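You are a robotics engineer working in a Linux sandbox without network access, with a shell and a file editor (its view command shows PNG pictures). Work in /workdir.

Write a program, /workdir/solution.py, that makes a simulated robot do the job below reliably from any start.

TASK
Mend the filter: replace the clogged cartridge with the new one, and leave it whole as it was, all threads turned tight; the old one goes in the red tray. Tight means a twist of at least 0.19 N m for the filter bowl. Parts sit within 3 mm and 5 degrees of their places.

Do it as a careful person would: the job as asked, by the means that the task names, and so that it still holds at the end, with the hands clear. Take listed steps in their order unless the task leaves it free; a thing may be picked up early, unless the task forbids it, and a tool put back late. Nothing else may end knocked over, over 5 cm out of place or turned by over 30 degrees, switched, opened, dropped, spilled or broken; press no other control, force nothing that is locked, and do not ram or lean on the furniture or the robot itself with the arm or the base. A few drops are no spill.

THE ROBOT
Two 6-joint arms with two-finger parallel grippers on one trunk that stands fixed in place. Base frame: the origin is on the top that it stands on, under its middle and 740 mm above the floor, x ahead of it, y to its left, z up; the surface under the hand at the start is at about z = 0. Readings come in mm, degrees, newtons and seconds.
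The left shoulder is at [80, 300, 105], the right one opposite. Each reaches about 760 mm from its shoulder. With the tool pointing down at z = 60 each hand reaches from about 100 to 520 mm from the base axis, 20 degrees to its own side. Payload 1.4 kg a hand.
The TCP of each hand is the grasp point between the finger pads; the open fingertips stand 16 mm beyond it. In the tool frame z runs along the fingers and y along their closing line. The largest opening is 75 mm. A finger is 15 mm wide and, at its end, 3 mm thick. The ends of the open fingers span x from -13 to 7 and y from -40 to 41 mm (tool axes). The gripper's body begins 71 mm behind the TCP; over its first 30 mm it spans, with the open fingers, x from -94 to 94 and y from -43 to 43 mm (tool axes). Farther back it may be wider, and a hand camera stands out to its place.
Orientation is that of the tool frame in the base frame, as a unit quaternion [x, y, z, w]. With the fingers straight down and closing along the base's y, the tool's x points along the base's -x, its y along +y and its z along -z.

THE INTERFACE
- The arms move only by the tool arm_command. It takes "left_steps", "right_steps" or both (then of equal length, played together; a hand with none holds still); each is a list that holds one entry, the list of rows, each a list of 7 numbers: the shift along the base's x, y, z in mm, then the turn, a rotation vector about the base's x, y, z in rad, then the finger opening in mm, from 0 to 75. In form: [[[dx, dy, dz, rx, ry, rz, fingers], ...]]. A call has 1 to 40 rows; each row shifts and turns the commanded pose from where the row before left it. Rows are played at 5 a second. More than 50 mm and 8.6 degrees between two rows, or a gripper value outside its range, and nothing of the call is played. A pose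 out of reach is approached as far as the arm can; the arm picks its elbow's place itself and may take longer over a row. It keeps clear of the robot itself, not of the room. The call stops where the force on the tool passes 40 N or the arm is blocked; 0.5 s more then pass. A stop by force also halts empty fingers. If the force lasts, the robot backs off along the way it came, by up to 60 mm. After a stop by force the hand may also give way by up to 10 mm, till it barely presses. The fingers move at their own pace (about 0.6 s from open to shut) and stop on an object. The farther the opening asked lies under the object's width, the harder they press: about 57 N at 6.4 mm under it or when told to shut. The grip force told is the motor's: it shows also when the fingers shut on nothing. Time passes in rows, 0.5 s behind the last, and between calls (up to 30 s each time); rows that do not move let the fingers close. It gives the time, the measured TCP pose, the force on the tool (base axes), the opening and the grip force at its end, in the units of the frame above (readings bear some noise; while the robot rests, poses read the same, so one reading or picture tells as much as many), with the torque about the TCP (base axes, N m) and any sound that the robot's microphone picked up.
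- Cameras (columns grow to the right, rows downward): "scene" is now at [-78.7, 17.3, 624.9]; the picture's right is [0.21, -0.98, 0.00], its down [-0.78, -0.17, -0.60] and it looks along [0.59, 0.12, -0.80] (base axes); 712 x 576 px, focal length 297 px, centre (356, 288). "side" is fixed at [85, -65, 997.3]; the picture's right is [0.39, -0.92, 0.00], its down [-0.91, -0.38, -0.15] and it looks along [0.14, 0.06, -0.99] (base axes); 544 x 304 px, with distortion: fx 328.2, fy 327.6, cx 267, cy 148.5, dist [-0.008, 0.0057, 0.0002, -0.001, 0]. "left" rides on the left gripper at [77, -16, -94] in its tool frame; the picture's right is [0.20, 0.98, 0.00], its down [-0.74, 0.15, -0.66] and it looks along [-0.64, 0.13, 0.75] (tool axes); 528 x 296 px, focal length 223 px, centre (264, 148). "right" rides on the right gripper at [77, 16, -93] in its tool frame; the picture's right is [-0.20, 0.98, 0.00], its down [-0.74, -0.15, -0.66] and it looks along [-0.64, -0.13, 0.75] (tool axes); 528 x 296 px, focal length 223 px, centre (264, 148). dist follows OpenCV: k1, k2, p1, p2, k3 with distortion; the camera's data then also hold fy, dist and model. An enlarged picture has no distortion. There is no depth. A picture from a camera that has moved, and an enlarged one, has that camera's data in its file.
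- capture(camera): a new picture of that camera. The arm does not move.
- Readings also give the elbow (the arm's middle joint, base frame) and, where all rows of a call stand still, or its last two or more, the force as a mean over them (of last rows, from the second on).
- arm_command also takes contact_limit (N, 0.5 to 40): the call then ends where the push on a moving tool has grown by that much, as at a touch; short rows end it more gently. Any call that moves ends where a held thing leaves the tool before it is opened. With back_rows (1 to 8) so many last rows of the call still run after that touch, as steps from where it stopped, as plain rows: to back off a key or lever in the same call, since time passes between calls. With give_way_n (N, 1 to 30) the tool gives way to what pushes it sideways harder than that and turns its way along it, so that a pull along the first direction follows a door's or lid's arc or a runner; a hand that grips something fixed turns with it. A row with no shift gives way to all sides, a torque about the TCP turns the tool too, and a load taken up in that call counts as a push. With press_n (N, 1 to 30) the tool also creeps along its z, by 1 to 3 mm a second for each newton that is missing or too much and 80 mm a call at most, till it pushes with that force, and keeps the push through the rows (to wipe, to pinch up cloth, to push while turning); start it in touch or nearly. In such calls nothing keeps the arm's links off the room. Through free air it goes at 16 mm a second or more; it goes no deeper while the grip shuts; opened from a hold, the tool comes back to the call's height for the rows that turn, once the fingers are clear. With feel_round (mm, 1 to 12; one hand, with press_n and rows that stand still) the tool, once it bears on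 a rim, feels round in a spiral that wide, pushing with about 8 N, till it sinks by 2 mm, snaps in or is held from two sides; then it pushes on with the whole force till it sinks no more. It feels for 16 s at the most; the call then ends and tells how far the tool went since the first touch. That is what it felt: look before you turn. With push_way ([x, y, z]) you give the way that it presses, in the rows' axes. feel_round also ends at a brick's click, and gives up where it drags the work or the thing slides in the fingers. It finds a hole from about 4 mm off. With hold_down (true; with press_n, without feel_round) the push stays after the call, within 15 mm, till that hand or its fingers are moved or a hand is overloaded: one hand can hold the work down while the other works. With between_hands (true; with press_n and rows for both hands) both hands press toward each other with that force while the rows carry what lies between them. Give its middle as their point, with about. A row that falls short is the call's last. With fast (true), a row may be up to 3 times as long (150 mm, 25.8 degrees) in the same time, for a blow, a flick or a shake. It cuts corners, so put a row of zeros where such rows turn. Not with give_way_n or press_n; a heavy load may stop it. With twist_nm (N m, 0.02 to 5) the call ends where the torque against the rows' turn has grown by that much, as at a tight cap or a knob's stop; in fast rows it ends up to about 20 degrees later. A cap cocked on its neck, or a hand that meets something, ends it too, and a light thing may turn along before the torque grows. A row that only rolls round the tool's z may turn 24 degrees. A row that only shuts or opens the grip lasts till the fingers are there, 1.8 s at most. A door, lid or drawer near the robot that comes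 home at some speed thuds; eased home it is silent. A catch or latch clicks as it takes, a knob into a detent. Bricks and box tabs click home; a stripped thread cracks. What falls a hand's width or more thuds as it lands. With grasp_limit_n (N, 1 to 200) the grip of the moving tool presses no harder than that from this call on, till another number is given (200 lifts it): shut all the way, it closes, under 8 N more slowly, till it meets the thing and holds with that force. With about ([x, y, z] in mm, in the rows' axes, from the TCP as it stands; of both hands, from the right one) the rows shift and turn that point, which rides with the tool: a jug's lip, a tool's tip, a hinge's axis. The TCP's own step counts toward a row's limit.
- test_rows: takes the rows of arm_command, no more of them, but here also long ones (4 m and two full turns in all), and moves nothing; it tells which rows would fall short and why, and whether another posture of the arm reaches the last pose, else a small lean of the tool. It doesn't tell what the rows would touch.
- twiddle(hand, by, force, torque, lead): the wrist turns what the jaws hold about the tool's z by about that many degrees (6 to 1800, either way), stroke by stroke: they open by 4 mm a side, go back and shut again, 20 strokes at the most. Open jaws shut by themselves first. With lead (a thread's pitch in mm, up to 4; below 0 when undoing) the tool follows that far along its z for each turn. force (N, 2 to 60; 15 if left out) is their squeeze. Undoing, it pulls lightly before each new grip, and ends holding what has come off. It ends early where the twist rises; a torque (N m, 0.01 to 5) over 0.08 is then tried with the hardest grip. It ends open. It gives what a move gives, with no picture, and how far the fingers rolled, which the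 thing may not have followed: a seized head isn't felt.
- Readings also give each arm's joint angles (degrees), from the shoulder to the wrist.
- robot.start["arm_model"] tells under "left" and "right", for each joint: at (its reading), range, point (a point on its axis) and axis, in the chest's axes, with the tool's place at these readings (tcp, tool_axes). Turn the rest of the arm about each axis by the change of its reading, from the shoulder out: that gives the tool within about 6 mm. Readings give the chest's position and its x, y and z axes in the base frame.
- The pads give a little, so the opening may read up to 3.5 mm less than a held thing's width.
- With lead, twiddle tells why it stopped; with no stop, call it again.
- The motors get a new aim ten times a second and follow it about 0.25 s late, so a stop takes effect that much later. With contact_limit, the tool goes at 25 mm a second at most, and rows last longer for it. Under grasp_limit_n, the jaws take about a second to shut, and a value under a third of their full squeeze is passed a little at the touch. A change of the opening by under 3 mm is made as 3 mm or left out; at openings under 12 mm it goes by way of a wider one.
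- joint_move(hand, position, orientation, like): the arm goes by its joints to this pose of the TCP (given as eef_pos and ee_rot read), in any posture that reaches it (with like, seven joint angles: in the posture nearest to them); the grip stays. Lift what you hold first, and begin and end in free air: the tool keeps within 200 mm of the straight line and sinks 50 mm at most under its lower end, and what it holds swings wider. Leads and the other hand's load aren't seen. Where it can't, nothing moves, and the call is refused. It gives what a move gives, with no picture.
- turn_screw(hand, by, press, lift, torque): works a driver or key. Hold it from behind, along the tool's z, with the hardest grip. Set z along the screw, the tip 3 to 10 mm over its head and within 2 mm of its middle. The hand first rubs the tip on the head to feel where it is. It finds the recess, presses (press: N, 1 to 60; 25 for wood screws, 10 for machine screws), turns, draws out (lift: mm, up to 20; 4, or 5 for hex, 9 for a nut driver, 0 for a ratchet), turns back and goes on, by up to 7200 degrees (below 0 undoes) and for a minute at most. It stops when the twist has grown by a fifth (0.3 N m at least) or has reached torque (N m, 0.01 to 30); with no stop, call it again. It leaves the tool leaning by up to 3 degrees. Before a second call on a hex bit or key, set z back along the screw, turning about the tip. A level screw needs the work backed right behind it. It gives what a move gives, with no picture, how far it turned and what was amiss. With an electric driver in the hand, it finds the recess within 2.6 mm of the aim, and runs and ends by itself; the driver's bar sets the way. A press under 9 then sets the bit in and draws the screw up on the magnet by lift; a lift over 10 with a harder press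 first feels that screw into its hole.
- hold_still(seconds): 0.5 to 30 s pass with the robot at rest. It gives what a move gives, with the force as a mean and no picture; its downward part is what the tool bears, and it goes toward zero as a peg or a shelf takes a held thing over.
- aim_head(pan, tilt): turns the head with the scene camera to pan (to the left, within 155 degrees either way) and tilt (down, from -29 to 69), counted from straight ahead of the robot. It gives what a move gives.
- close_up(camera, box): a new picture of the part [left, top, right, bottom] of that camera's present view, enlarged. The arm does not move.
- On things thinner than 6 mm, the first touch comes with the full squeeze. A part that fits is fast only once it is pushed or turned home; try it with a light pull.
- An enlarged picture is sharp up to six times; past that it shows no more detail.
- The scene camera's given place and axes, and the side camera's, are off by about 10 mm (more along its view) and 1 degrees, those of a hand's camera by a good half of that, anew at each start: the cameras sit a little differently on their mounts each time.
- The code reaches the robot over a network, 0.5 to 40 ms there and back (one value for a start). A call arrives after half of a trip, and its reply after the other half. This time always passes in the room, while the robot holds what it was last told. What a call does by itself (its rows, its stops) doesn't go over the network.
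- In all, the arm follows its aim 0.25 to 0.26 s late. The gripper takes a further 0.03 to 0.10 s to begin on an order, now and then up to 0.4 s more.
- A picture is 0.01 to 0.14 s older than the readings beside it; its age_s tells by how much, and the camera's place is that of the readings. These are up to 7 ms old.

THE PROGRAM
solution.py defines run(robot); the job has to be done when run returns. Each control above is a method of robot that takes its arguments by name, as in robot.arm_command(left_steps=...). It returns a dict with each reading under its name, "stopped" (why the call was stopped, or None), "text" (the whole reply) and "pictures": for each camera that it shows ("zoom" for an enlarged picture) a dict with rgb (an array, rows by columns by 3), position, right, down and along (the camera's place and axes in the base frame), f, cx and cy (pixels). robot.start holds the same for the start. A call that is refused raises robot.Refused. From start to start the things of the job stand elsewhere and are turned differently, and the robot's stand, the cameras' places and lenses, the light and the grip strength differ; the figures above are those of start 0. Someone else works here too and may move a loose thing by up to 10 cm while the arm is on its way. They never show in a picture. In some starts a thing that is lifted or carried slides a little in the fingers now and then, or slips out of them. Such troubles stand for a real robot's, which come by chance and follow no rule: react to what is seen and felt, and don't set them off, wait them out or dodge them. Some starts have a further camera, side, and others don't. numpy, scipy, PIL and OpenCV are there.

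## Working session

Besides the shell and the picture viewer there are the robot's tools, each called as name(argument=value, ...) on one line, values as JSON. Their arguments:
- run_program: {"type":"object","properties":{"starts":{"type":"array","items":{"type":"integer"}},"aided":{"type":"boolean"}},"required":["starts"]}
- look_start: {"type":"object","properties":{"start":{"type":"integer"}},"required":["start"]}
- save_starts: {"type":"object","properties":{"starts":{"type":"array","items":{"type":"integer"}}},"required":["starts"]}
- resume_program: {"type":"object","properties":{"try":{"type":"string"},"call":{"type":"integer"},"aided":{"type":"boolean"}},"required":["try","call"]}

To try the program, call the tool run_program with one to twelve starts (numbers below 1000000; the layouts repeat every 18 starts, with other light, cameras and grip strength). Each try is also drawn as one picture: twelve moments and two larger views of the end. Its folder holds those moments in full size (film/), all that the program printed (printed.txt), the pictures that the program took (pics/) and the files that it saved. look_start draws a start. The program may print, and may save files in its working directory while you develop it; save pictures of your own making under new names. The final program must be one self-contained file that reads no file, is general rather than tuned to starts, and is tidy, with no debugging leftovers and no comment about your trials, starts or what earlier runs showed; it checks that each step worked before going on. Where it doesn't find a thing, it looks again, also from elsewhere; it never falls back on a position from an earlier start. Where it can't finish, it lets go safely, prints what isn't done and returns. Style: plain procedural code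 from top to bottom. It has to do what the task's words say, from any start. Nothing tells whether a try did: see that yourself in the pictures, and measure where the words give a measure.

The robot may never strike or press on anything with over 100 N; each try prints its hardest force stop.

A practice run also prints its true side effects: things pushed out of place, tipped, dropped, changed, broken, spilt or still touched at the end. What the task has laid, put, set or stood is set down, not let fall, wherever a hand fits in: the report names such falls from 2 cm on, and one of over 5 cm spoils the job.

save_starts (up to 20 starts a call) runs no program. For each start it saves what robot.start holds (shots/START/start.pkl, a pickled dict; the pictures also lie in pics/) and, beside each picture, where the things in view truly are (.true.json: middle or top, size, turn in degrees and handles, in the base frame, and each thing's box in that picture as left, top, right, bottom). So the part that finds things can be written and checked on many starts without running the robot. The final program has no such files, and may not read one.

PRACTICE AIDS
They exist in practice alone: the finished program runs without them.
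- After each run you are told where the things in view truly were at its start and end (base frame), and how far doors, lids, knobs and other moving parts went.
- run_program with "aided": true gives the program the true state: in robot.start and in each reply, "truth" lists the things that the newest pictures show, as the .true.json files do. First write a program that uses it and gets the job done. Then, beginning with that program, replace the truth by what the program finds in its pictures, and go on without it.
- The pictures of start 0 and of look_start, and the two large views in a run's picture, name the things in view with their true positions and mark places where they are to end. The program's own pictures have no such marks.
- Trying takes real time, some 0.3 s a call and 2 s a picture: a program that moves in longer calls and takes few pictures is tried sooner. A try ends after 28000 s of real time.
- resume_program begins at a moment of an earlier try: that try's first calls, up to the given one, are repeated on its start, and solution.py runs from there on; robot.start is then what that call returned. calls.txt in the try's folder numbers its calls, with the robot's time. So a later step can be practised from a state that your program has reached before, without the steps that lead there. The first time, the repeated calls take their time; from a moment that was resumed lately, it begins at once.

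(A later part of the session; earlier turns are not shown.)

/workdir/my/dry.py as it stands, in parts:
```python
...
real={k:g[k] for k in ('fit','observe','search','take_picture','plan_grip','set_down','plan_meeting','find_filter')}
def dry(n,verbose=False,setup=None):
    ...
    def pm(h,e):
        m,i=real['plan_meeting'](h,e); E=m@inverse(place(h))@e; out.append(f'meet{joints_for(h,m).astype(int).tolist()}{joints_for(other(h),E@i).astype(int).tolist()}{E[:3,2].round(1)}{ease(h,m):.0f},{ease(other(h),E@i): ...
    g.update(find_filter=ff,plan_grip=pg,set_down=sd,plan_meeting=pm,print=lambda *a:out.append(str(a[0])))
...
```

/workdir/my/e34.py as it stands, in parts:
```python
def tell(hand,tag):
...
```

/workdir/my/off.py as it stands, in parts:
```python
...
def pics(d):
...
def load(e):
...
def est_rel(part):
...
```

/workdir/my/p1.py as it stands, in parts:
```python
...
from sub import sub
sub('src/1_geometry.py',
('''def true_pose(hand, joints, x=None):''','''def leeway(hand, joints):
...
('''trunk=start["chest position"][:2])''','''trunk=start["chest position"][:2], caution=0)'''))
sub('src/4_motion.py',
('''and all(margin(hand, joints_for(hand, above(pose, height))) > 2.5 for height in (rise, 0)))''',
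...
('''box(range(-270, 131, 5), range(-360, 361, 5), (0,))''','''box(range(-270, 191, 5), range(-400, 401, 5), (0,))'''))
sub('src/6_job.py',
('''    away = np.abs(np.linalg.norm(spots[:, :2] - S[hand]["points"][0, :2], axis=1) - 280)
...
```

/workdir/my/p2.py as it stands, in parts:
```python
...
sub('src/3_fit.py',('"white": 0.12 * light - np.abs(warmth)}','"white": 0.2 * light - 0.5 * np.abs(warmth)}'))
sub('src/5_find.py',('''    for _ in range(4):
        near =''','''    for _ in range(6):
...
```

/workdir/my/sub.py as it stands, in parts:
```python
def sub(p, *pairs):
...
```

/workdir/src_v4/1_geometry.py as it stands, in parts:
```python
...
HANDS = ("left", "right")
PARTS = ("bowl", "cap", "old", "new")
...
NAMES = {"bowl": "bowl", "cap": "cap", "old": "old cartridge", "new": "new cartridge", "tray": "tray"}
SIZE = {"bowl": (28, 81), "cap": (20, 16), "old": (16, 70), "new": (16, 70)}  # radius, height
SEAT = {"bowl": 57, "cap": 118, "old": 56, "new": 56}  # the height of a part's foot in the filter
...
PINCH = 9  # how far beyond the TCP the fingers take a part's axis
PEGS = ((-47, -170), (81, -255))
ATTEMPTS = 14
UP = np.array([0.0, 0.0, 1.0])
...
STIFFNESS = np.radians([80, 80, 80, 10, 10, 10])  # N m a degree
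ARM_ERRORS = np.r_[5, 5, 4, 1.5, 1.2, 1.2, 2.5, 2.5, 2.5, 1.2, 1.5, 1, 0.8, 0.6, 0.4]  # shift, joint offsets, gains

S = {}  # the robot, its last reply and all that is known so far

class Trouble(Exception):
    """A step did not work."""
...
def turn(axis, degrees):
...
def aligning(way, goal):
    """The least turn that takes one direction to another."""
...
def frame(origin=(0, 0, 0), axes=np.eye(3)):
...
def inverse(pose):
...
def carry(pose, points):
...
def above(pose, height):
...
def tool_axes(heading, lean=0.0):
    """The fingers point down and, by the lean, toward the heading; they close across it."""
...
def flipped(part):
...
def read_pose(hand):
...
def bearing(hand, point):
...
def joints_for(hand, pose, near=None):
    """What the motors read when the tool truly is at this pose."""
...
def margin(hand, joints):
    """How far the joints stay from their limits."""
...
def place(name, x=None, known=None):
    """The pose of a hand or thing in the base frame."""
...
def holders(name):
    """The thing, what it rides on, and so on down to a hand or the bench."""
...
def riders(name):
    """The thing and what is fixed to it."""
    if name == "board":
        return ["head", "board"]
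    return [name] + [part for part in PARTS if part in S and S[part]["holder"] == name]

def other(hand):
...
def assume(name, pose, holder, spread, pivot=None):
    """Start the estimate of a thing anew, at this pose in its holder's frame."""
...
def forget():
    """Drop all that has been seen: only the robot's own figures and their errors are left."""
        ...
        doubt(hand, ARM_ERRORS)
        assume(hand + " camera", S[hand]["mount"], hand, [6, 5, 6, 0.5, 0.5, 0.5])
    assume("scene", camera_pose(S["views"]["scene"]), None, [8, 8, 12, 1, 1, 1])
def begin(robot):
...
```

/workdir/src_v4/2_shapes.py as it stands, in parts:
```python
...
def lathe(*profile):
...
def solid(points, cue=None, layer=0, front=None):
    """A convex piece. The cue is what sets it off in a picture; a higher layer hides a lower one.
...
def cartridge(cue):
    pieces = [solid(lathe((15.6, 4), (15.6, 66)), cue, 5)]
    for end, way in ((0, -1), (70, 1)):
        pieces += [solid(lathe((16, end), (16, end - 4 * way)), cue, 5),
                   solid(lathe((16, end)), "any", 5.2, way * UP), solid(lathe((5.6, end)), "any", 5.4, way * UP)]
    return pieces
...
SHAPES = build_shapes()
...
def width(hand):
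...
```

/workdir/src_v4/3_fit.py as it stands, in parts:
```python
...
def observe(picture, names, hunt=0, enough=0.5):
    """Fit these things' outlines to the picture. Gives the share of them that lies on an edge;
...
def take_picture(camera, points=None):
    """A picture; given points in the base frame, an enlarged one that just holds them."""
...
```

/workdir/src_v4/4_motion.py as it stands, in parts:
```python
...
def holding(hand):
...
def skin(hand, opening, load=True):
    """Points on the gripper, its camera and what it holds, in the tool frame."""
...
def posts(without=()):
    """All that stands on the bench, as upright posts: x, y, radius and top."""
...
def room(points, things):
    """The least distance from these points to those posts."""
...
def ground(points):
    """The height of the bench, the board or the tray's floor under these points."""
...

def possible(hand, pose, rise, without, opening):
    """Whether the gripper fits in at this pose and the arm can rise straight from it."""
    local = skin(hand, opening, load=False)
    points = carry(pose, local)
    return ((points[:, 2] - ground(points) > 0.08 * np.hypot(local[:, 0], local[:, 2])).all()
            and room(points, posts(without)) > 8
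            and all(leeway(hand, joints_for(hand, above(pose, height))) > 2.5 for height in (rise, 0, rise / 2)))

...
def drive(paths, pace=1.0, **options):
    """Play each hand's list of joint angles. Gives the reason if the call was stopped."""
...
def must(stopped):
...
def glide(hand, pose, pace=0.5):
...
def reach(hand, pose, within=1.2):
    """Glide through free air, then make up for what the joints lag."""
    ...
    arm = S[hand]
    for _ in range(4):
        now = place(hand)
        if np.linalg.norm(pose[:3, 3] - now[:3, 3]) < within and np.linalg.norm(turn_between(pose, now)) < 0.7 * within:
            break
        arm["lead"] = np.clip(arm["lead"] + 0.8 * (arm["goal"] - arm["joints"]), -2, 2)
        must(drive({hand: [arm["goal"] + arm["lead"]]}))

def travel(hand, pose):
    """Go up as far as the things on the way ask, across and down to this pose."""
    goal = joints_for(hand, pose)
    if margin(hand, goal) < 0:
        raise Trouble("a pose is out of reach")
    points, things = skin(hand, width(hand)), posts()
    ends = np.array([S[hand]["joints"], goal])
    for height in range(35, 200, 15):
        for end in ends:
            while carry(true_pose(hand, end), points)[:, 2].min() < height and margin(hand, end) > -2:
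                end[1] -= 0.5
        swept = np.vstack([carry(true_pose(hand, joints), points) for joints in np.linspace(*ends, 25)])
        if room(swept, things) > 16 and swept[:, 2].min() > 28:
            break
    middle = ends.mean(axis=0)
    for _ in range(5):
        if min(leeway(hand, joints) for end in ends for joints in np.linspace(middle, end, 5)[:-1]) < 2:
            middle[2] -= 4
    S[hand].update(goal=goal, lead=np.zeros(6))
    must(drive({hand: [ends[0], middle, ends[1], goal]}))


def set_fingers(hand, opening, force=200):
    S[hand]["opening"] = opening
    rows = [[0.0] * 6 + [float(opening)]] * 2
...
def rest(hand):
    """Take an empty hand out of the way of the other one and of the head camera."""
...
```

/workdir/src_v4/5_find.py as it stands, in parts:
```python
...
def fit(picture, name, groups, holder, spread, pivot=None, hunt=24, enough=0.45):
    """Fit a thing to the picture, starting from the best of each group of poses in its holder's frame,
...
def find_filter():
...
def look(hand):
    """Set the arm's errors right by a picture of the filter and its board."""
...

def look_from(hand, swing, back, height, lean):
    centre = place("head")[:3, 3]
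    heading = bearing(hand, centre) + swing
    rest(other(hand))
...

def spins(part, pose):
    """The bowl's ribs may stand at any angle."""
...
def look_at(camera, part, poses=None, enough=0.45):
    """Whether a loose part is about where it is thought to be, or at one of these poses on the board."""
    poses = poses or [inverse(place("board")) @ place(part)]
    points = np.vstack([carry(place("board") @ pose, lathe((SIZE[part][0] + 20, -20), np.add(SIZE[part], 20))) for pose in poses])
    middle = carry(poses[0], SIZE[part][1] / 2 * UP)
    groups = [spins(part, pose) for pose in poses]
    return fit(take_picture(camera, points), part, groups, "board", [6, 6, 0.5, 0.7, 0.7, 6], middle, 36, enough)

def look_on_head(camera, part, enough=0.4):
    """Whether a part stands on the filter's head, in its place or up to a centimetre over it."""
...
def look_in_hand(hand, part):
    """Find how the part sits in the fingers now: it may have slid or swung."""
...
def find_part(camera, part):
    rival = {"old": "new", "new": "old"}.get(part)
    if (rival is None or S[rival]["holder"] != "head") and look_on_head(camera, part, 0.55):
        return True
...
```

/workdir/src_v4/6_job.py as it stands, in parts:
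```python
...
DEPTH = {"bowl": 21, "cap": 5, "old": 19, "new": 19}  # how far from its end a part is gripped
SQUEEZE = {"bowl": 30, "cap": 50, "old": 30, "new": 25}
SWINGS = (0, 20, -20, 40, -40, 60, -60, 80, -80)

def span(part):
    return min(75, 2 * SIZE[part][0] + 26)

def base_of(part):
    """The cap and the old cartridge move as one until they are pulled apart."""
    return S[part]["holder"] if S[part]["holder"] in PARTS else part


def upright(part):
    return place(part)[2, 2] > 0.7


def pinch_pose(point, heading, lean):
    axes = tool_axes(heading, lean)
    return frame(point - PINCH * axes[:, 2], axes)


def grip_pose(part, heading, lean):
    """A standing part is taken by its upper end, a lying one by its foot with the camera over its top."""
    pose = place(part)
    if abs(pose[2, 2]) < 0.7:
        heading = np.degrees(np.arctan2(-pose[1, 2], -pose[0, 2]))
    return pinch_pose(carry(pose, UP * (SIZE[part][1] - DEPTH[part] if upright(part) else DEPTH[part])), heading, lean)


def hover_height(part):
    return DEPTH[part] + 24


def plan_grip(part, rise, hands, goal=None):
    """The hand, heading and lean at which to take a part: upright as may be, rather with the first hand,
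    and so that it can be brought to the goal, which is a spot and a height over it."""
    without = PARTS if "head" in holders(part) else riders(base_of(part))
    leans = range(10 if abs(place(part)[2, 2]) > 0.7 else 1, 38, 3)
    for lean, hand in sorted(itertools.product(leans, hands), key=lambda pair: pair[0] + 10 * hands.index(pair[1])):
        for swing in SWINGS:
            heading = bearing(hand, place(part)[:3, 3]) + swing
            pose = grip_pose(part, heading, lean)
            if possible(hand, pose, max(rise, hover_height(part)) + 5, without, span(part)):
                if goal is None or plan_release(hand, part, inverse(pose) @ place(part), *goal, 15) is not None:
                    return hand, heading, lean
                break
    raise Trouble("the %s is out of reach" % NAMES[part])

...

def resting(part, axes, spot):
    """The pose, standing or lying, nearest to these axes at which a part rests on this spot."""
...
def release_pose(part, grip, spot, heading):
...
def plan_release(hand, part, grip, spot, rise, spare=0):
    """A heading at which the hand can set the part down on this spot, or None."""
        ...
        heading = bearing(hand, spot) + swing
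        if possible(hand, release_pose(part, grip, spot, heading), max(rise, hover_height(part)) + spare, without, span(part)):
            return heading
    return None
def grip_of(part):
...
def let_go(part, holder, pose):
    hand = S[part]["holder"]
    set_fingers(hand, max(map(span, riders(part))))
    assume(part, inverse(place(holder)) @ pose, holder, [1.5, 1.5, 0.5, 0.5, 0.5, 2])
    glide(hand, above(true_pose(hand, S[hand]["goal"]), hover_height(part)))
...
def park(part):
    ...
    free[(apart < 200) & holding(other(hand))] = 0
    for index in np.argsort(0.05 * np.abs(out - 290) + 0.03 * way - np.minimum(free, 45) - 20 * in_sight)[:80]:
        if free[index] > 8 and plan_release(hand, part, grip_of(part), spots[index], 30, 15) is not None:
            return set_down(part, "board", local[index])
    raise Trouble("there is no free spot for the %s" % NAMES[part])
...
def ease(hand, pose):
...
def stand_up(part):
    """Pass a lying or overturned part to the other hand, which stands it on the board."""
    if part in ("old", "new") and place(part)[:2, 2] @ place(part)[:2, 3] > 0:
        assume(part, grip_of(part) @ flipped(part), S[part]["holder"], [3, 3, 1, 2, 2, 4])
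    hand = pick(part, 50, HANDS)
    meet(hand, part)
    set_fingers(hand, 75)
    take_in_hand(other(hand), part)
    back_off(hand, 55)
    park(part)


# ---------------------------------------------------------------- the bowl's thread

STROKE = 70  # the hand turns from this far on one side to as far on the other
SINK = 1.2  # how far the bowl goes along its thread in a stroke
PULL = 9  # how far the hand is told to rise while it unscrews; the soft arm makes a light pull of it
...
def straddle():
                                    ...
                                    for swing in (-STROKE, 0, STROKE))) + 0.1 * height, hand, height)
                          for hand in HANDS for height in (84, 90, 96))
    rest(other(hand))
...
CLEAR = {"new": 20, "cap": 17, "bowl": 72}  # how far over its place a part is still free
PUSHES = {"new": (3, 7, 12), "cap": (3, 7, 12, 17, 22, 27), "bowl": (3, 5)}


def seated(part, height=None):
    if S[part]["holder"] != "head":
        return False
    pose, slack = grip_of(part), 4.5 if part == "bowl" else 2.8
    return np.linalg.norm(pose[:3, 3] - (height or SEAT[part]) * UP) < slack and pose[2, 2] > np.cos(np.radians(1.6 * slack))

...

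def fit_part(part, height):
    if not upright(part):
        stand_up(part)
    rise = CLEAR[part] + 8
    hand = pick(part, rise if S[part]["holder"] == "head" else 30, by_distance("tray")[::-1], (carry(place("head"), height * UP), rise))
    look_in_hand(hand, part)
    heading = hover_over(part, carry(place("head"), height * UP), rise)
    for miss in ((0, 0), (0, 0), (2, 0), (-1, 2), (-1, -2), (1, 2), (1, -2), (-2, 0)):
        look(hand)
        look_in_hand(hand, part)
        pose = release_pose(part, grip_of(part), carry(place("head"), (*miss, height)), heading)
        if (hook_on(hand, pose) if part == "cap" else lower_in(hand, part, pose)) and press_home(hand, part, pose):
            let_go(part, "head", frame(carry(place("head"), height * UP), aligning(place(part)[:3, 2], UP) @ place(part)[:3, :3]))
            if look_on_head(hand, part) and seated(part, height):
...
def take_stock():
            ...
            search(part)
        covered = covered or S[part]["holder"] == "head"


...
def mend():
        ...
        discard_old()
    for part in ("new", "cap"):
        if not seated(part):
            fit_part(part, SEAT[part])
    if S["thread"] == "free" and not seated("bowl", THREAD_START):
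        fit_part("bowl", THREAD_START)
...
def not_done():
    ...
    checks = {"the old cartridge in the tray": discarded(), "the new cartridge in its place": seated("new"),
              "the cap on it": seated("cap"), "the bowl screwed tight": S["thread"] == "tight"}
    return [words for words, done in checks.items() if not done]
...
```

```bash
cd /workdir/my; cat > t61.py <<'EOF'
from off import *
TR={'bowl':'filter bowl','cap':'centring cap','new':'new cartridge'}
np.set_printoptions(precision=2,suppress=True)
D=[]
for d in sorted(glob.glob('/workdir/runs/03[23]*')+glob.glob('/workdir/runs/019*')):
    P=pics(d); seen={}
    for i,e in enumerate(P[:-1]):
        if e['stack'][-2:]!=['fit_part','look_in_hand'] or P[i-1]['stack'][-2:]!=['fit_part','look']: continue
        st=e['state']; part=[p for p in TR if st[p]['holder'] in HANDS]
        if not part or TR[part[0]] not in e['truth'] or 'filter head' not in e['truth']: continue
        seen[part[0]]=seen.get(part[0],0)+1
        if seen[part[0]]<=2: D.append((part[0],e))
def cart(cue,r1,r2):
    pieces = [solid(lathe((r1, 4), (r1, 66)), cue, 5)]
    for end, way in ((0, -1), (70, 1)):
        pieces += [solid(lathe((r2, end), (r2, end - 4 * way)), cue, 5),
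                   solid(lathe((r2, end)), "any", 5.2, way * UP), solid(lathe((5.6, end)), "any", 5.4, way * UP)]
    return pieces
def ev(part):
    res=[]
    for k,e in D:
        if k!=part: continue
        p=load(e); hand=S[part]['holder']; fit.__globals__['take_picture']=lambda *a:p
        look_in_hand(hand,part)
        T=e['truth']; t=np.array(T[TR[part]]['centre'])-np.array(T['filter head']['centre'])*(1,1,0)
        err=est_rel(part)[0]-t; b=bearing(hand,place('head')[:3,3])
        res.append(np.r_[turn(UP,-b)@err,est_rel(part)[1],T[TR[part]]['tilt'],observe(p,[part],enough=9)])
    return len(res),np.mean(res,0),np.std(res,0)
print(D[0][1]['truth']['filter head'])
for r1,r2 in ((15.6,16),(15.9,16.0),(15.9,16.3),(16.2,16.3)):
    SHAPES['new']=cart('white',r1,r2); print(r1,r2,*ev('new'))
print('cap',*ev('cap')); print('bowl',*ev('bowl'))
EOF
python3 t61.py
```

```text
{'name': 'filter head', 'centre': [250.0, -1.0, 42.0], 'size': [160.0, 100.0, 60.0], 'yaw': -90.0, 'tilt': 0, 'foot_top_z': [12.0, 72.0]}
15.6 16 24 [-1.52 -0.44  0.42  0.59  0.75  0.84] [0.51 0.51 0.65 0.41 0.43 0.04]
15.9 16.0 24 [-1.23 -0.48  0.19  0.73  0.75  0.82] [0.43 0.51 0.7  0.5  0.43 0.05]
15.9 16.3 24 [-0.66 -0.57 -0.3   0.91  0.75  0.83] [0.73 0.52 0.66 0.68 0.43 0.05]
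16.2 16.3 24 [-0.44 -0.61 -0.47  0.86  0.75  0.81] [0.47 0.52 0.67 0.52 0.43 0.04]
cap 28 [-0.37 -0.89 -0.47  2.3   2.57  0.93] [0.71 0.4  0.81 2.2  2.48 0.05]
bowl 19 [-0.66 -0.78 -0.27  0.94  1.47  0.74] [1.14 0.98 0.94 0.79 0.88 0.05]
```

```bash
cd /workdir/my; cat > t62.py <<'EOF'
from off import *
np.set_printoptions(precision=2,suppress=True)
R=[]
for f in glob.glob('/workdir/shots/*/pics/000_scene.true.json'):
    T={t['name']:np.array(t.get('centre',[0,0,0])) for t in json.load(open(f))['things']}
    if 'centring cap' in T: R.append(np.r_[T['filter bowl']-T['filter head'],T['centring cap']-T['filter head']])
print(len(R),np.mean(R,0))
# seated parts as seen by the hand
TR={'bowl':'filter bowl','cap':'centring cap','new':'new cartridge','old':'clogged cartridge'}
A={k:[] for k in TR}; H=[]
for d in sorted(glob.glob('/workdir/runs/03[23]*')+glob.glob('/workdir/runs/019*')):
    for e in pics(d):
        if e['stack'][-2:]==['fit_part','look_on_head'] and e['pic']['camera']!='scene':
            p=load(e); fit.__globals__['take_picture']=lambda *a:p
            part=[k for k in ('bowl','cap','new') if S[k]['holder']=='head'][0]
            groups=[spins(part,frame((66 if part=='bowl' else SEAT[part])*UP))]
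            if fit(p,part,groups,'head',[3,3,.2,.2,.2,4],None,8,.4):
                T=e['truth']; t=np.array(T[TR[part]]['centre'])-np.array(T['filter head']['centre'])*(1,1,0) if TR[part] in T and 'filter head' in T else np.full(3,np.nan)
                A[part].append(np.r_[est_rel(part)[0],t])
for k,v in A.items():
    if v: print(k,len(v),np.nanmean(v,0),np.nanstd(v,0))
EOF
python3 t62.py
```

```text
38 [ 0.  0. 56.  0.  0. 84.]
bowl 15 [  1.42   0.31 106.48   0.87   0.4  107.2 ] [1.6  1.26 0.04 1.75 1.02 0.4 ]
cap 23 [ -0.29  -1.01 126.    -0.74  -0.17 126.04] [0.61 1.07 0.05 0.74 1.27 0.2 ]
new 19 [-0.16 -0.42 91.08  0.    0.58 91.  ] [0.41 0.42 0.02 0.56 0.59 0.  ]
```

```bash
cd /workdir; awk -F'[][ ]' '$2>=370 && $2<=386' runs/033_start124/log.txt | cut -c1-260 | head -30; awk -F'[][ ]' '$2>=395 && $2<=414' runs/033_start109/log.txt | cut -c1-200 | grep -v "> rest" | head -30
```

```text
[370 438.6]   observe 370 right ['cap'] share 1.00 [-0.  0.  0.] [ 0. -0. -0.] cap: est [  1.9  -0.2 148.7] tilt 0.7 ERR [ 0.9 -0.2 -0.3] true tilt 1
[370 438.6]   observe 370 right ['cap'] share 0.99 [ 0.   0.  -0.1] [ 0. -0. -0.] cap: est [  1.6  -0.4 149.1] tilt 0.3 ERR [ 0.6 -0.4  0.1] true tilt 1
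[371 440.9]   reach(1) right at [ 236.4 -106.9  156.7] off [ 0.2 -0.5  0.1] [-0.2  0.1 -0.2] F [0.1, 0.2, 0.0] T [-0.02, 0.0, 0.03] w 37.8 51.3 q [ 49. -21. 116.  51.  94.   4.]
[374 443.2]   reach(3) right at [ 236.2 -106.3  152.2] off [-0.   0.1 -0.3] [ 0.3 -0.4  0.1] F [0.1, 0.2, -0.1] T [-0.02, 0.01, -0.02] w 37.8 51.6 q [ 49. -21. 118.  49.  93.   4.]
[378 449.1]   TROUBLE the cap does not go in
[378 449.1]  > take_stock
[379 450.7]   > park cap
[379 450.7]    > set_down cap board
[379 450.7]     > rest left
[381 454.1]     observe 381 right ['head', 'board'] share 0.99 [ 3.8 -0.4  3.5] [ 0.2 -0.7 -0.4]
[382 454.1]     observe 382 right ['cap'] share 1.00 [-0. -0. -0.] [0. 0. 0.] cap: est [  52.7 -274.    80.3] tilt 2.5 ERR [ 3.7  1.  -1.7] true tilt 2
[382 454.1]     observe 382 right ['cap'] share 1.00 [ 0.  -0.  -0.1] [ 0.  0. -0.] cap: est [  52.5 -274.1   80.4] tilt 2.4 ERR [ 3.5  0.9 -1.6] true tilt 2
[384 455.6]     STOPPED stopped in row 1 (right hand): the force on the tool passed its limit at 43 N (the readings are from after the stop); the commanded pose is now the measured one
[384 455.6]     TEXT ['stops so far: 1, the hardest at 43 N', 'stopped in row 1 (right hand): the force on the tool passed its limit at 43 N (the readings are from after the stop); the commanded pose is now the measured one']
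[384 456.5]     TROUBLE stopped in row 1 (right hand): the force on the tool passed its limit at 43 N (the readings are from after the stop); the commanded pose is now the measured one
[384 456.5]    TROUBLE stopped in row 1 (right hand): the force on the tool passed its limit at 43 N (the readings are from after the stop); the commanded pose is now the measured one
[384 456.5]   TROUBLE stopped in row 1 (right hand): the force on the tool passed its limit at 43 N (the readings are from after the stop); the commanded pose is now the measured one
[384 456.5]  > take_stock
[385 456.5]   TEXT ['stops so far: 1, the hardest at 43 N']
[385 458.2]   > park cap
[385 458.2]    TROUBLE there is no free spot for the cap
[385 458.2]   TROUBLE there is no free spot for the cap
[385 458.2]  > take_stock
[386 458.2]   TEXT ['stops so far: 1, the hardest at 43 N']
[386 460.3]   > park cap
[386 460.3]    TROUBLE there is no free spot for the cap
[386 460.3]   TROUBLE there is no free spot for the cap
[386 460.3]  > take_stock
[395 621.6]   observe 395 right ['bowl'] share 0.41 [ 0.   0.1 -0.2] [ 0.   0.  -0.1] bowl: est [ -9.1  -8.8 146.4] tilt 9.1 ERR [-7.1 -7.8 -1.6] true tilt 2
[395 621.6]   observe 395 right ['bowl'] share 0.65 [-0.  -0.   0.1] [ 0. -0. -0.] bowl: est [ -6.1  -6.3 148.1] tilt 2.0 ERR [-4.1 -5.3  0.1] true tilt 2
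[395 621.6]   > park bowl
[395 621.6]    > set_down bowl board
[397 625.4]     observe 397 right ['head', 'board'] share 0.78 [ 1.2 -0.4  0.5] [ 0.1 -0.2 -0.2]
[398 625.4]     observe 398 right ['bowl'] share 0.64 [-0.  -0.   0.1] [0. 0. 0.] bowl: est [  87.2 -171.3  108.8] tilt 2.7 ERR [  85.2 -169.3   -2.2] true tilt 3
[398 625.4]     observe 398 right ['bowl'] share 0.63 [ 0.1  0.  -0.1] [ 0.  0. -0.] bowl: est [  87.2 -171.3  109. ] tilt 2.7 ERR [  85.2 -169.3   -2. ] true tilt 3
[403 631.6]     reach(5) right at [ 398.1 -171.3  125.2] off [14.5 -4.1 37.1] [ 0.5 -7.4 -1.2] F [-0.7, -10.2, 23.0] T [1.01, 0.28, -0.15] w 57.7 32.2 q [22.  7. 99. 53. 94.  1.]
[408 635.7]     reach(5) right at [ 398.6 -170.5  124.4] off [15.  -3.3 44.3] [ 0.1 -8.2 -1. ] F [-4.2, -9.0, 26.4] T [0.82, 0.15, -0.11] w 58.1 31.8 q [ 23.   7. 100.  52.  95.   1.]
[409 636.6]     press(1) right at [ 398.6 -170.6  123.9] off [15.  -3.4 43.8] [-0.1 -8.3 -1.1] F [-5.4, -9.8, 27.9] T [0.95, 0.1, -0.18] w 58.2 31.6 q [ 23.   7. 100.  51.  95.   1.]
[410 637.3]     press(1) right at [ 398.7 -170.4  124. ] off [15.1 -3.2 43.9] [ 0.1 -8.2 -1. ] F [-3.9, -9.3, 26.5] T [0.9, 0.16, -0.14] w 58.1 31.2 q [ 23.   7. 100.  51.  95.   1.]
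[411 637.3]     STOPPED stopped in row 1 (right hand): the force on the tool passed its limit at 104 N (the readings are from after the stop); the commanded pose is now the measured one
[411 637.3]     TEXT ['stops so far: 1, the hardest at 104 N', 'stopped in row 1 (right hand): the force on the tool passed its limit at 104 N (the readings are from after the stop); the commanded pos
[411 638.4]     set_fingers(1) right at [ 390.9 -170.1   89.7] off [ 7.2 -2.9  9.5] [-2.2 -3.4  0.1] F [1.1, -0.2, 0.3] T [-0.04, -0.01, -0.02] w 75.0 0.0 q [ 23.  10. 102.  51.  95.   1.]
[412 638.4]     TEXT ['stops so far: 1, the hardest at 104 N']
[413 639.8]     observe 413 right ['head', 'board'] share 0.76 [-0.5  0.7 -1.3] [-0.   0.3  0.2]
[414 639.8]     observe 414 right ['bowl'] share 0.18 [0. 0. 0.] [0. 0. 0.] bowl: est [  98.1 -167.    52.5] tilt 0.0 ERR [  92.1 -167.   -58.5] true tilt 5
[414 639.8]     TROUBLE the bowl did not stay where it was set
[414 639.8]    TROUBLE the bowl did not stay where it was set
[414 639.8]   TROUBLE the bowl did not stay where it was set
[414 639.8]  > take_stock
```

```bash
cd /workdir; cat > my/p3.py <<'EOF'
from sub import sub
sub('src/1_geometry.py',
('''ARM_ERRORS = np.r_[5, 5, 4, 1.5, 1.2, 1.2, 2.5, 2.5, 2.5, 1.2, 1.5, 1, 0.8, 0.6, 0.4]  # shift, joint offsets, gains
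''','''ARM_ERRORS = np.r_[5, 5, 4, 1.5, 1.2, 1.2, 2.5, 2.5, 2.5, 1.2, 1.5, 1, 0.8, 0.6, 0.4]  # shift, joint offsets, gains
MOUNT_ERRORS = [6, 5, 6, 0.5, 0.5, 0.5]
'''),
('''hand, [6, 5, 6, 0.5, 0.5, 0.5])''','''hand, MOUNT_ERRORS)'''),
('''    """The thing and what is fixed to it."""
    if name == "board":
        return ["head", "board"]
''','''    """The thing and what is fixed to it; for a hand's camera, the fingers that show how it sits."""
    if name == "board":
        return ["head", "board"]
    if name.endswith("camera"):
        return [S[name]["holder"]]
'''),
('ATTEMPTS = 14','ATTEMPTS = 18'),
)
sub('src/2_shapes.py',
('''    pieces = [solid(lathe((15.6, 4), (15.6, 66)), cue, 5)]
''','''    radius = 16.3 if cue == "white" else 16  # white looks a little wider than it is
    pieces = [solid(lathe((radius - 0.4, 4), (radius - 0.4, 66)), cue, 5)]
'''),
('''solid(lathe((16, end), (16, end - 4 * way)), cue, 5),
                   solid(lathe((16, end)), "any"''','''solid(lathe((radius, end), (radius, end - 4 * way)), cue, 5),
                   solid(lathe((radius, end)), "any"'''),
)
sub('src/4_motion.py',
('''def possible(hand, pose, rise, without, opening):
    """Whether the gripper fits in at this pose and the arm can rise straight from it."""
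    local = skin(hand, opening, load=False)
    points = carry(pose, local)
    return ((points[:, 2] - ground(points) > 0.08 * np.hypot(local[:, 0], local[:, 2])).all()
            and room(points, posts(without)) > 8
''','''def relief(points):
    """The same with the tray's wall and the leaflet, which leans back behind the board."""
    x, y, _ = carry(inverse(place("board")), points).T
    wall = np.abs(np.abs(carry(inverse(place("tray")), points)[:, :2]).max(axis=1) - 60) < 7
    return np.max([ground(points), 44 * wall, (np.abs(y) < 235) * (x - 174) / 0.65], axis=0)


def possible(hand, pose, rise, without, opening, gap=8):
    """Whether the gripper fits in at this pose and the arm can rise straight from it."""
    local = skin(hand, opening, load=False)
    points = carry(pose, local)
    return ((points[:, 2] - relief(points) > 0.08 * np.hypot(local[:, 0], local[:, 2]) - 2.5).all()
            and room(points, posts(["tray", *without])) > gap
'''),
('''    for _ in range(4):
        now = place(hand)
''','''    for _ in range(4):
        now = place(hand)
        if np.linalg.norm((arm["aim"] - read_pose(hand))[:3, 3]) > 22:
            raise Trouble("something is in the way")
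'''),
('''    must(drive({hand: [ends[0], middle, ends[1], goal]}))''','''    must(drive({hand: [ends[0], middle, ends[1], goal]}, 0.7 if holding(hand) else 1.0))'''),
)
sub('src/5_find.py',
('''def look_from(hand, swing, back, height, lean):
    centre = place("head")[:3, 3]
''','''def face_filter(hand, swing, back, height, lean):
    centre = place("head")[:3, 3]
'''),
('''            travel(hand, pose)
            return look(hand)
    return False


def calibrate(hand):
    if observe(take_picture(hand), [hand], hunt=14) < 0.5:
        raise Trouble("the fingers were not seen")
    seen = 0
    for view in ((0, 130, 170, 28), (45, 70, 190, 12), (-45, 70, 190, 12), (0, 70, 180, 10),
                 (25, 130, 200, 22), (-25, 130, 200, 22), (0, 100, 220, 16)):
        seen += look_from(hand, *view)
''','''            travel(hand, pose)
            return True
    return False


def look_from(hand, *view):
    return face_filter(hand, *view) and look(hand)


def calibrate(hand):
    """Find how the camera sits from the look of the fingers, and the arm's errors from views of the filter."""
    views = ((0, 130, 170, 28), (45, 70, 190, 12), (-45, 70, 190, 12), (0, 70, 180, 10),
             (25, 130, 200, 22), (-25, 130, 200, 22), (0, 100, 220, 16))
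    mounts = [[frame((0, y, z)) @ S[hand]["mount"] for y in range(-10, 11, 5)] for z in (0, -7, 7, -14, 14)]
    for view in views:
        if fit(take_picture(hand), hand + " camera", mounts, hand, MOUNT_ERRORS, None, 16, 0.6):
            break
        face_filter(hand, *view)
    else:
        raise Trouble("the fingers were not seen")
    seen = 0
    for view in views:
        seen += look_from(hand, *view)
'''),
('''    """Whether a loose part is about where it is thought to be, or at one of these poses on the board."""
    poses = poses or [inverse(place("board")) @ place(part)]
''','''    """Whether a loose part is about where it is thought to be, or at one of these poses on the board.
    One that lies may be propped on something, which a hand's camera can tell."""
    propped = poses is None and camera in HANDS and lying(part)
    spread = [6, 6, 2.5, 4, 4, 6] if propped else [6, 6, 0.5, 0.7, 0.7, 6]
    poses = poses or [inverse(place("board")) @ place(part)]
'''),
('''groups, "board", [6, 6, 0.5, 0.7, 0.7, 6], middle, 36, enough)''','''groups, "board", spread, middle, 36, enough)'''),
('''def spins(part, pose):''','''def upright(part):
    return place(part)[2, 2] > 0.7


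def lying(part):
    return abs(place(part)[2, 2]) <= 0.7


def spins(part, pose):'''),
('''S[rival]["holder"] != "head")''','''"head" not in holders(rival))'''),
)
s=open('/workdir/src/6_job.py').read()
a=s.index('def span(part):'); b=s.index('def resting(part')
s=s[:a]+'''def base_of(part):
    """The cap and a cartridge move as one until they are pulled apart."""
    return S[part]["holder"] if S[part]["holder"] in PARTS else part


def symmetric(part):
    return part in ("old", "new") and riders(part) == [part]


def crosswise(grip):
    """Whether a part at this pose in the tool frame is held by its two ends."""
    return abs(grip[1, 2]) > 0.7


def breadth(part, grip):
    return SIZE[part][1] if crosswise(grip) else 2 * SIZE[part][0]


def span(part, grip, play=26):
    return min(75, breadth(part, grip) + play)


def pinch_pose(point, heading, lean):
    axes = tool_axes(heading, lean)
    return frame(point - PINCH * axes[:, 2], axes)


def stance(part):
    """A frame at the middle of a part, with z upward. If the part lies, x points to its foot."""
    pose, axes = place(part), np.eye(3)
    if lying(part):
        side = np.cross(pose[:3, 2], UP) / np.hypot(*pose[:2, 2])
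        axes = np.column_stack([-pose[:3, 2], side, np.cross(side, pose[:3, 2])])
    return frame(carry(pose, SIZE[part][1] / 2 * UP), axes)


def ways_to_grip(hand, part):
    """Each way is a cost, the hand's pose in the part's stance and whether it is one for a tight spot.
    A standing part is taken by its upper end, a lying one rather by its foot with the camera over its top."""
    out, ways = SIZE[part][1] / 2 - DEPTH[part], []
    if not lying(part):
        heading = bearing(hand, place(part)[:3, 3])
        for lean, swing, tight in itertools.product(range(10, 38, 3), SWINGS, (False, True)):
            ways.append((lean + 50 * tight, pinch_pose(out * UP, heading + swing, lean), tight))
        return ways
    ends = (1,) if len(riders(part)) > 1 else (1, -1)
    for lean, tight in itertools.product(range(1, 38, 6), (False, True)):
        shallow = frame(-2.5 * tight * UP)
        for end, heading, roll in itertools.product(ends, (0, 180), (0, 12, -12, 24, -24)):
            cost = lean + abs(roll) + 50 * tight + 15 * ((end > 0) == (heading > 0)) + 99 * (end < 0 and not symmetric(part))
            pose = frame((end * out, 0, 0), turn((1, 0, 0), roll)) @ pinch_pose(np.zeros(3), heading, lean)
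            ways.append((cost, pose @ shallow, tight))
        for heading in (90, -90) if symmetric(part) else ():
            ways.append((lean + 30 * tight + 90, pinch_pose(np.zeros(3), heading, lean) @ shallow, tight))
    return ways


def hover_height(part):
    return DEPTH[part] + 24


def plan_grip(part, rise, hands, goal=None):
    """The hand, its pose in the part's stance and its opening: rather the first hand, and so that
    the part can be brought to the goal, which is a spot and a height over it."""
    without = PARTS if "head" in holders(part) else riders(base_of(part))
    ways = [(cost + 10 * rank, hand, way, tight) for rank, hand in enumerate(hands) for cost, way, tight in ways_to_grip(hand, part)]
    for _, hand, way, tight in sorted(ways, key=lambda entry: entry[0]):
        pose = stance(part) @ way
        grip = inverse(pose) @ place(part)
        opening = span(part, grip, 14 if tight else 26)
        if (possible(hand, pose, max(rise, hover_height(part)) + 5, without, opening, -3 if tight else 8)
                and (goal is None or plan_release(hand, part, grip, *goal, 15) is not None)):
            return hand, way, opening
    raise Trouble("the %s is out of reach" % NAMES[part])


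def pick(part, rise, hands, goal=None):
    base = base_of(part)
    hand, way, opening = plan_grip(part, rise, hands, goal)
    rest(other(hand))
    set_fingers(hand, opening)
    travel(hand, above(stance(part) @ way, hover_height(part)))
    look(hand)
    on_head = S[base]["holder"] == "head"
    if not (look_on_head(hand, base) if on_head else look_at(hand, base)):
        raise Trouble("the %s is not where it was" % NAMES[base])
    pose = stance(part) @ way
    reach(hand, above(pose, hover_height(part) - 8), 2.5)
    reach(hand, above(pose, 4), 2)
    reach(hand, pose)
    set_fingers(hand, 0, SQUEEZE[part])
    if abs(width(hand) - breadth(part, inverse(pose) @ place(part)) + 1) > 4:
        raise Trouble("the fingers missed the %s" % NAMES[part])
    take_in_hand(hand, base)
    if part == "bowl" and on_head:
        glide(hand, above(pose, 18))
        if place(hand)[2, 3] < pose[2, 3] + 9:
            S["thread"] = "started"
            glide(hand, pose)
            let_go(part, "head", place(part))
            raise Trouble("the bowl still hangs on its thread")
    glide(hand, above(pose, rise))
    return hand


def take_in_hand(hand, part):
    """The closing fingers have centred and squared the part. The held end of a cartridge counts as its top."""
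    grip, half = inverse(place(hand)) @ place(part), SIZE[part][1] / 2 * UP
    if symmetric(part) and inverse(grip)[2, 3] < half[2]:
        grip = grip @ flipped(part)
    square = aligning(grip[:3, 2], grip[:3, 2] * ((0, 1, 0) if crosswise(grip) else (1, 0, 1))) @ grip[:3, :3]
    assume(part, frame(carry(grip, half) * (1, 0, 1), square) @ frame(-half), hand, [2, 1, 2, 1.5, 2, 1.5])


'''+s[b:]
open('/workdir/src/6_job.py','w').write(s)
sub('src/6_job.py',
('''        if possible(hand, release_pose(part, grip, spot, heading), max(rise, hover_height(part)) + spare, without, span(part)):
''','''        pose = above(release_pose(part, grip, spot, heading), 4)
        if possible(hand, pose, max(rise, hover_height(part)) + spare - 4, without, span(part, grip)):
'''),
('''    set_fingers(hand, max(map(span, riders(part))))
''','''    set_fingers(hand, span(part, grip_of(part)))
'''),
('''    for index in np.argsort(0.05 * np.abs(out - 290) + 0.03 * way - np.minimum(free, 45) - 20 * in_sight)[:80]:
        if free[index] > 8 and plan_release(hand, part, grip_of(part), spots[index], 30, 15) is not None:
''','''    order = np.argsort(0.05 * np.abs(out - 290) + 0.03 * way - np.minimum(free, 45) - 20 * in_sight)
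    for spare, index in itertools.chain(itertools.product([15], order[:80]), itertools.product([0], order)):
        if free[index] > 8 and plan_release(hand, part, grip_of(part), spots[index], 30, spare) is not None:
'''),
('''    """Pass a lying or overturned part to the other hand, which stands it on the board."""
    if part in ("old", "new") and place(part)[:2, 2] @ place(part)[:2, 3] > 0:
        assume(part, grip_of(part) @ flipped(part), S[part]["holder"], [3, 3, 1, 2, 2, 4])
    hand = pick(part, 50, HANDS)
    meet(hand, part)
    set_fingers(hand, 75)
    take_in_hand(other(hand), part)
    back_off(hand, 55)
    park(part)
''','''    """Pass a lying or overturned part to the other hand, which stands it on the board.
    If it can only be taken by both ends, it is first laid down in a better place."""
    for _ in range(3):
        if upright(part):
            return
        hand = pick(part, 50, HANDS)
        if not crosswise(grip_of(part)):
            meet(hand, part)
            set_fingers(hand, 75)
            take_in_hand(other(hand), part)
            back_off(hand, 55)
        park(part)
    if not upright(part):
        raise Trouble("the %s could not be stood up" % NAMES[part])
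'''),
('''for height in (84, 90, 96))''','''for height in (90, 93, 96))'''),
('''    if S[part]["holder"] != "head":
        return False
    pose, slack = grip_of(part), 4.5 if part == "bowl" else 2.8
''','''    if "head" not in holders(part):
        return False
    pose, slack = inverse(place("head")) @ place(part), 4.5 if part == "bowl" else 2.8
'''),
('''def fit_part(part, height):
    if not upright(part):
        stand_up(part)
    rise = CLEAR[part] + 8
    hand = pick(part, rise if S[part]["holder"] == "head" else 30, by_distance("tray")[::-1], (carry(place("head"), height * UP), rise))
    look_in_hand(hand, part)
    heading = hover_over(part, carry(place("head"), height * UP), rise)
    for miss in ((0, 0), (0, 0), (2, 0), (-1, 2), (-1, -2), (1, 2), (1, -2), (-2, 0)):
        look(hand)
        look_in_hand(hand, part)
        pose = release_pose(part, grip_of(part), carry(place("head"), (*miss, height)), heading)
        if (hook_on(hand, pose) if part == "cap" else lower_in(hand, part, pose)) and press_home(hand, part, pose):
''','''def look_under_cap(hand):
    """A cap that was nearly home draws the new cartridge out of its seat when it is lifted."""
    seat, hanging = frame(SEAT["new"] * UP), frame((SEAT["new"] - SEAT["cap"]) * UP)
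    groups = [[seat], [inverse(place("head")) @ place("cap") @ hanging]]
    points = carry(place("head") @ seat, lathe((28, -10), (28, 110)))
    if fit(take_picture(hand, points), "new", groups, "head", [1, 1, 1.5, 1, 1, 4], None, 8):
        drawn = place("new")[2, 3] > SEAT["new"] + 12
        assume("new", hanging if drawn else seat, "cap" if drawn else "head", [0.3, 0.3, 0.5, 0.3, 0.3, 0.01])


def fit_part(part, height):
    stand_up(part)
    spot, rise = carry(place("head"), height * UP), CLEAR[part] + 8
    hand = pick(part, rise if "head" in holders(part) else 30, by_distance("tray")[::-1], (spot, rise))
    look_in_hand(hand, part)
    heading = hover_over(part, spot, rise)
    for miss in MISSES:
        look(hand)
        if part == "cap":
            look_under_cap(hand)
        look_in_hand(hand, part)
        spot = carry(place("head"), height * UP) + turn(UP, heading) @ (*np.add(AIM, miss), 0)
        pose = release_pose(part, grip_of(part), spot, heading)
        over = hook_on(hand, pose) if riders(part) == ["cap"] else lower_in(hand, part, pose)
        if over and press_home(hand, part, pose):
'''),
('''PUSHES = {"new": (3, 7, 12), "cap": (3, 7, 12, 17, 22, 27), "bowl": (3, 5)}
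''','''PUSHES = {"new": (3, 7, 12), "cap": (3, 7, 12, 17, 22, 27), "bowl": (3, 5)}
AIM = (-0.5, -0.7)  # how far ahead and to the left of the filter's axis a part in its place appears to be
MISSES = ((0, 0), (0, 0), (-1.6, 0), (0.8, -1.4), (0.8, 1.4), (-1.2, -2), (-1.2, 2), (2.3, 0))
'''),
('''        covered = covered or S[part]["holder"] == "head"
''','''        if S[part]["holder"] == "head":
            covered, hand = True, by_distance("tray")[1]
            look_from(hand, 0, 30, 185, 15)
            look_on_head(hand, part)
            rest(hand)
'''),
('''    for part in ("new", "cap"):
        if not seated(part):
            fit_part(part, SEAT[part])
''','''    for part in (base_of("new"), "cap"):
        if not seated(part):
            fit_part(part, SEAT[part])
'''),
('''"the cap on it": seated("cap"),''','''"the cap on it": seated("new") and seated("cap"),'''),
)
EOF
PYTHONPATH=my python3 my/p3.py && python3 my/build.py - && OMP_NUM_THREADS=1 python3 my/dry.py 2>&1 | cut -c1-420 | tail -5
```

```text
  File "/workdir/my/dry.py", line 40, in pg
    h,hd,l=real['plan_grip'](*a); out.append(f'{a[0]}:{h[0]}{hd-bearing(h,place(a[0])[:3,3]):.0f}/{l}'); return h,hd,l
                                                            ^^^^^^^^^^^^^^^^^^^^^^^^^^^^^^^^^^^^^
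TypeError: unsupported format string passed to numpy.ndarray.__format__
 calls 28 t 56 cpu 2
```

```bash
cd /workdir; python3 - <<'EOF'
s=open('my/dry.py').read()
s=s.replace("""h,hd,l=real['plan_grip'](*a); out.append(f'{a[0]}:{h[0]}{hd-bearing(h,place(a[0])[:3,3]):.0f}/{l}'); return h,hd,l""",
"""h,w,o=real['plan_grip'](*a); P=stance(a[0])@w; hd=np.degrees(np.arctan2(-P[1,0],-P[0,0])); out.append(f'{a[0]}:{h[0]}{(hd-bearing(h,place(a[0])[:3,3])+180)%360-180:.0f}/{np.degrees(np.arccos(-P[2,2])):.0f}/{o}'); return h,w,o""")
s=s.replace("out.append(f'meet{joints_for(h,m).astype(int).tolist()}{joints_for(other(h),E@i).astype(int).tolist()}{E[:3,2].round(1)}{ease(h,m):.0f},{ease(other(h),E@i):.0f}')","out.append(f'meet{ease(h,m):.0f},{ease(other(h),E@i):.0f}')")
s=s.replace("Pool(4)","Pool(2)")
open('my/dry.py','w').write(s)
EOF
OMP_NUM_THREADS=1 python3 my/dry.py 2>&1 | cut -c1-300
cat > my/t63.py <<'EOF'
from t8 import *
for n in (0,1,7,10,14,15):
    st=pickle.load(open(f'shots/{n}/start.pkl','rb')); begin(R(st)); forget(); find_filter()
    print(n,place('head')[:2,3],[(h[0],ht,[round(margin(h,joints_for(h,turning_pose(h,ht+d,sw))),1) for d in (0,10) for sw in (-70,0,70)]) for h in HANDS for ht in (90,)])
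EOF
python3 my/t63.py | sed 's/np.float64//g'
```

```text
0: bowl:r0/16/75 ->bowl[35, -165] cap:r0/10/66 meet14,14 ->old[0, 0] ->cap[5, -255] new:r0/10/58 cap:r0/10/66 bowl:r0/19/75 The filter is mended. calls 181 t 294 cpu 6
1: bowl:r0/19/75 ->bowl[35, -165] cap:r0/13/66 meet17,14 ->old[0, 0] ->cap[80, -90] new:r0/10/58 cap:r-80/13/66 bowl:r0/22/75 The filter is mended. calls 184 t 317 cpu 7
2: bowl:r0/16/75 ->bowl[65, -135] cap:r0/10/66 meet15,14 ->old[0, 0] ->cap[-25, -270] new:r0/10/58 cap:r20/10/66 bowl:r0/19/75 The filter is mended. calls 181 t 290 cpu 6
3: bowl:r0/19/75 ->bowl[-10, -240] cap:r0/13/66 meet17,14 ->old[0, 0] ->cap[35, -150] new:l81/1/58 meet20,20 ->new[-100, -210] new:r0/10/58 cap:r-40/13/66 bowl:r0/22/75 The filter is mended. calls 211 t 350 cpu 9
4: bowl:r0/16/75 ->bowl[35, -165] cap:r0/10/66 meet15,14 ->old[0, 0] ->cap[5, -255] new:r0/10/58 cap:r0/10/66 bowl:r0/19/75 The filter is mended. calls 181 t 292 cpu 6
5: bowl:r0/16/75 ->bowl[35, -195] cap:r0/10/66 meet15,14 ->old[0, 0] ->cap[-25, -270] new:r0/10/58 cap:r40/10/66 bowl:r0/16/75 The filter is mended. calls 181 t 293 cpu 6
6: bowl:r0/19/75 ->bowl[-10, -240] cap:r0/13/66 meet17,14 ->old[0, 0] ->cap[35, -150] new:r0/10/58 cap:r-40/13/66 bowl:r0/22/75 The filter is mended. calls 184 t 311 cpu 7
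7: bowl:r0/22/75 ->bowl[35, -180] cap:r0/16/66 meet13,14 ->old[0, 0] ->cap[80, -90] new:r0/13/58 cap:r-20/13/66 bowl:r0/22/75 The filter is mended. calls 184 t 312 cpu 8
8: bowl:r0/16/75 ->bowl[35, -165] cap:r0/10/66 meet15,14 ->old[0, 0] ->cap[5, -255] new:r-20/10/58 cap:r0/10/66 bowl:r0/19/75 The filter is mended. calls 181 t 294 cpu 6
9: bowl:r0/16/75 ->bowl[50, -150] cap:r0/10/66 meet15,14 ->old[0, 0] ->cap[-100, -270] new:r-40/10/58 cap:r-40/10/66 bowl:r0/16/75 The filter is mended. calls 181 t 297 cpu 6
10: bowl:r0/13/75 ->bowl[-85, -270] cap:r0/10/66 meet15,14 ->old[0, 0] ->cap[65, -120] new:r0/10/58 cap:r0/10/66 bowl:r-20/16/75 The filter is mended. calls 181 t 299 cpu 6
11: bowl:r0/19/75 ->bowl[-10, -240] cap:r0/13/66 meet17,14 ->old[0, 0] ->cap[-100, -270] new:r0/10/58 cap:r-20/13/66 bowl:r0/22/75 The filter is mended. calls 181 t 295 cpu 7
12: bowl:r0/19/75 ->bowl[-10, -240] cap:r0/13/66 meet17,14 ->old[0, 0] ->cap[35, -150] new:r0/13/58 cap:r-40/13/66 bowl:r0/22/75 The filter is mended. calls 184 t 312 cpu 8
13: bowl:r0/16/75 ->bowl[35, -165] cap:r0/10/66 meet15,14 ->old[0, 0] ->cap[5, -255] new:r-65/1/58 meet20,20 ->new[80, 105] new:r0/19/58 cap:r0/10/66 bowl:r0/19/75 The filter is mended. calls 208 t 333 cpu 8
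14: bowl:r0/22/75 ->bowl[-10, -240] cap:r0/16/66 meet14,14 ->old[0, 0] ->cap[35, -150] new:r0/16/58 cap:r-60/16/66 bowl:r0/25/75 The filter is mended. calls 184 t 317 cpu 9
15: bowl:r0/16/75 ->bowl[35, -165] cap:r0/10/66 meet15,14 ->old[0, 0] ->cap[-70, -270] new:r0/10/58 cap:r20/10/66 bowl:r0/16/75 The filter is mended. calls 181 t 292 cpu 5
16: bowl:r0/16/75 ->bowl[-10, -240] cap:r0/10/66 meet15,14 ->old[0, 0] ->cap[80, 0] new:r0/10/58 cap:r0/10/66 bowl:r0/16/75 The filter is mended. calls 181 t 292 cpu 6
17: bowl:r0/19/75 ->bowl[35, -165] cap:r0/13/66 meet16,14 ->old[0, 0] ->cap[5, -255] new:r0/10/58 cap:r0/10/66 bowl:r0/19/75 The filter is mended. calls 181 t 293 cpu 6
0 [237.2   3.4] [('l', 90, [(16.8), (14.3), (16.8), (14.6), (12.1), (14.6)]), ('r', 90, [(16.3), (13.6), (16.3), (14.1), (11.3), (14.1)])]
1 [292.4   2.8] [('l', 90, [(13.7), (10.0), (13.7), (11.4), (7.7), (11.4)]), ('r', 90, [(13.2), (9.3), (13.2), (10.9), (6.9), (10.9)])]
7 [244.7  59.6] [('l', 90, [(19.5), (18.0), (19.5), (17.2), (15.8), (17.2)]), ('r', 90, [(10.1), (4.9), (10.1), (7.8), (2.3), (7.7)])]
10 [ 250.4 -105.2] [('l', 90, [(0.3), (-99.0), (0.3), (-2.8), (-99.0), (-2.8)]), ('r', 90, [(20.4), (19.6), (20.4), (18.1), (17.4), (18.1)])]
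14 [284.3  53.4] [('l', 90, [(17.8), (15.6), (17.8), (15.6), (13.4), (15.6)]), ('r', 90, [(7.6), (1.1), (7.6), (5.1), (-2.0), (5.1)])]
15 [ 279.1 -106.4] [('l', 90, [(-5.8), (-99.0), (-5.8), (-11.7), (-99.0), (-11.6)]), ('r', 90, [(19.8), (18.6), (19.8), (17.6), (16.4), (17.6)])]
```

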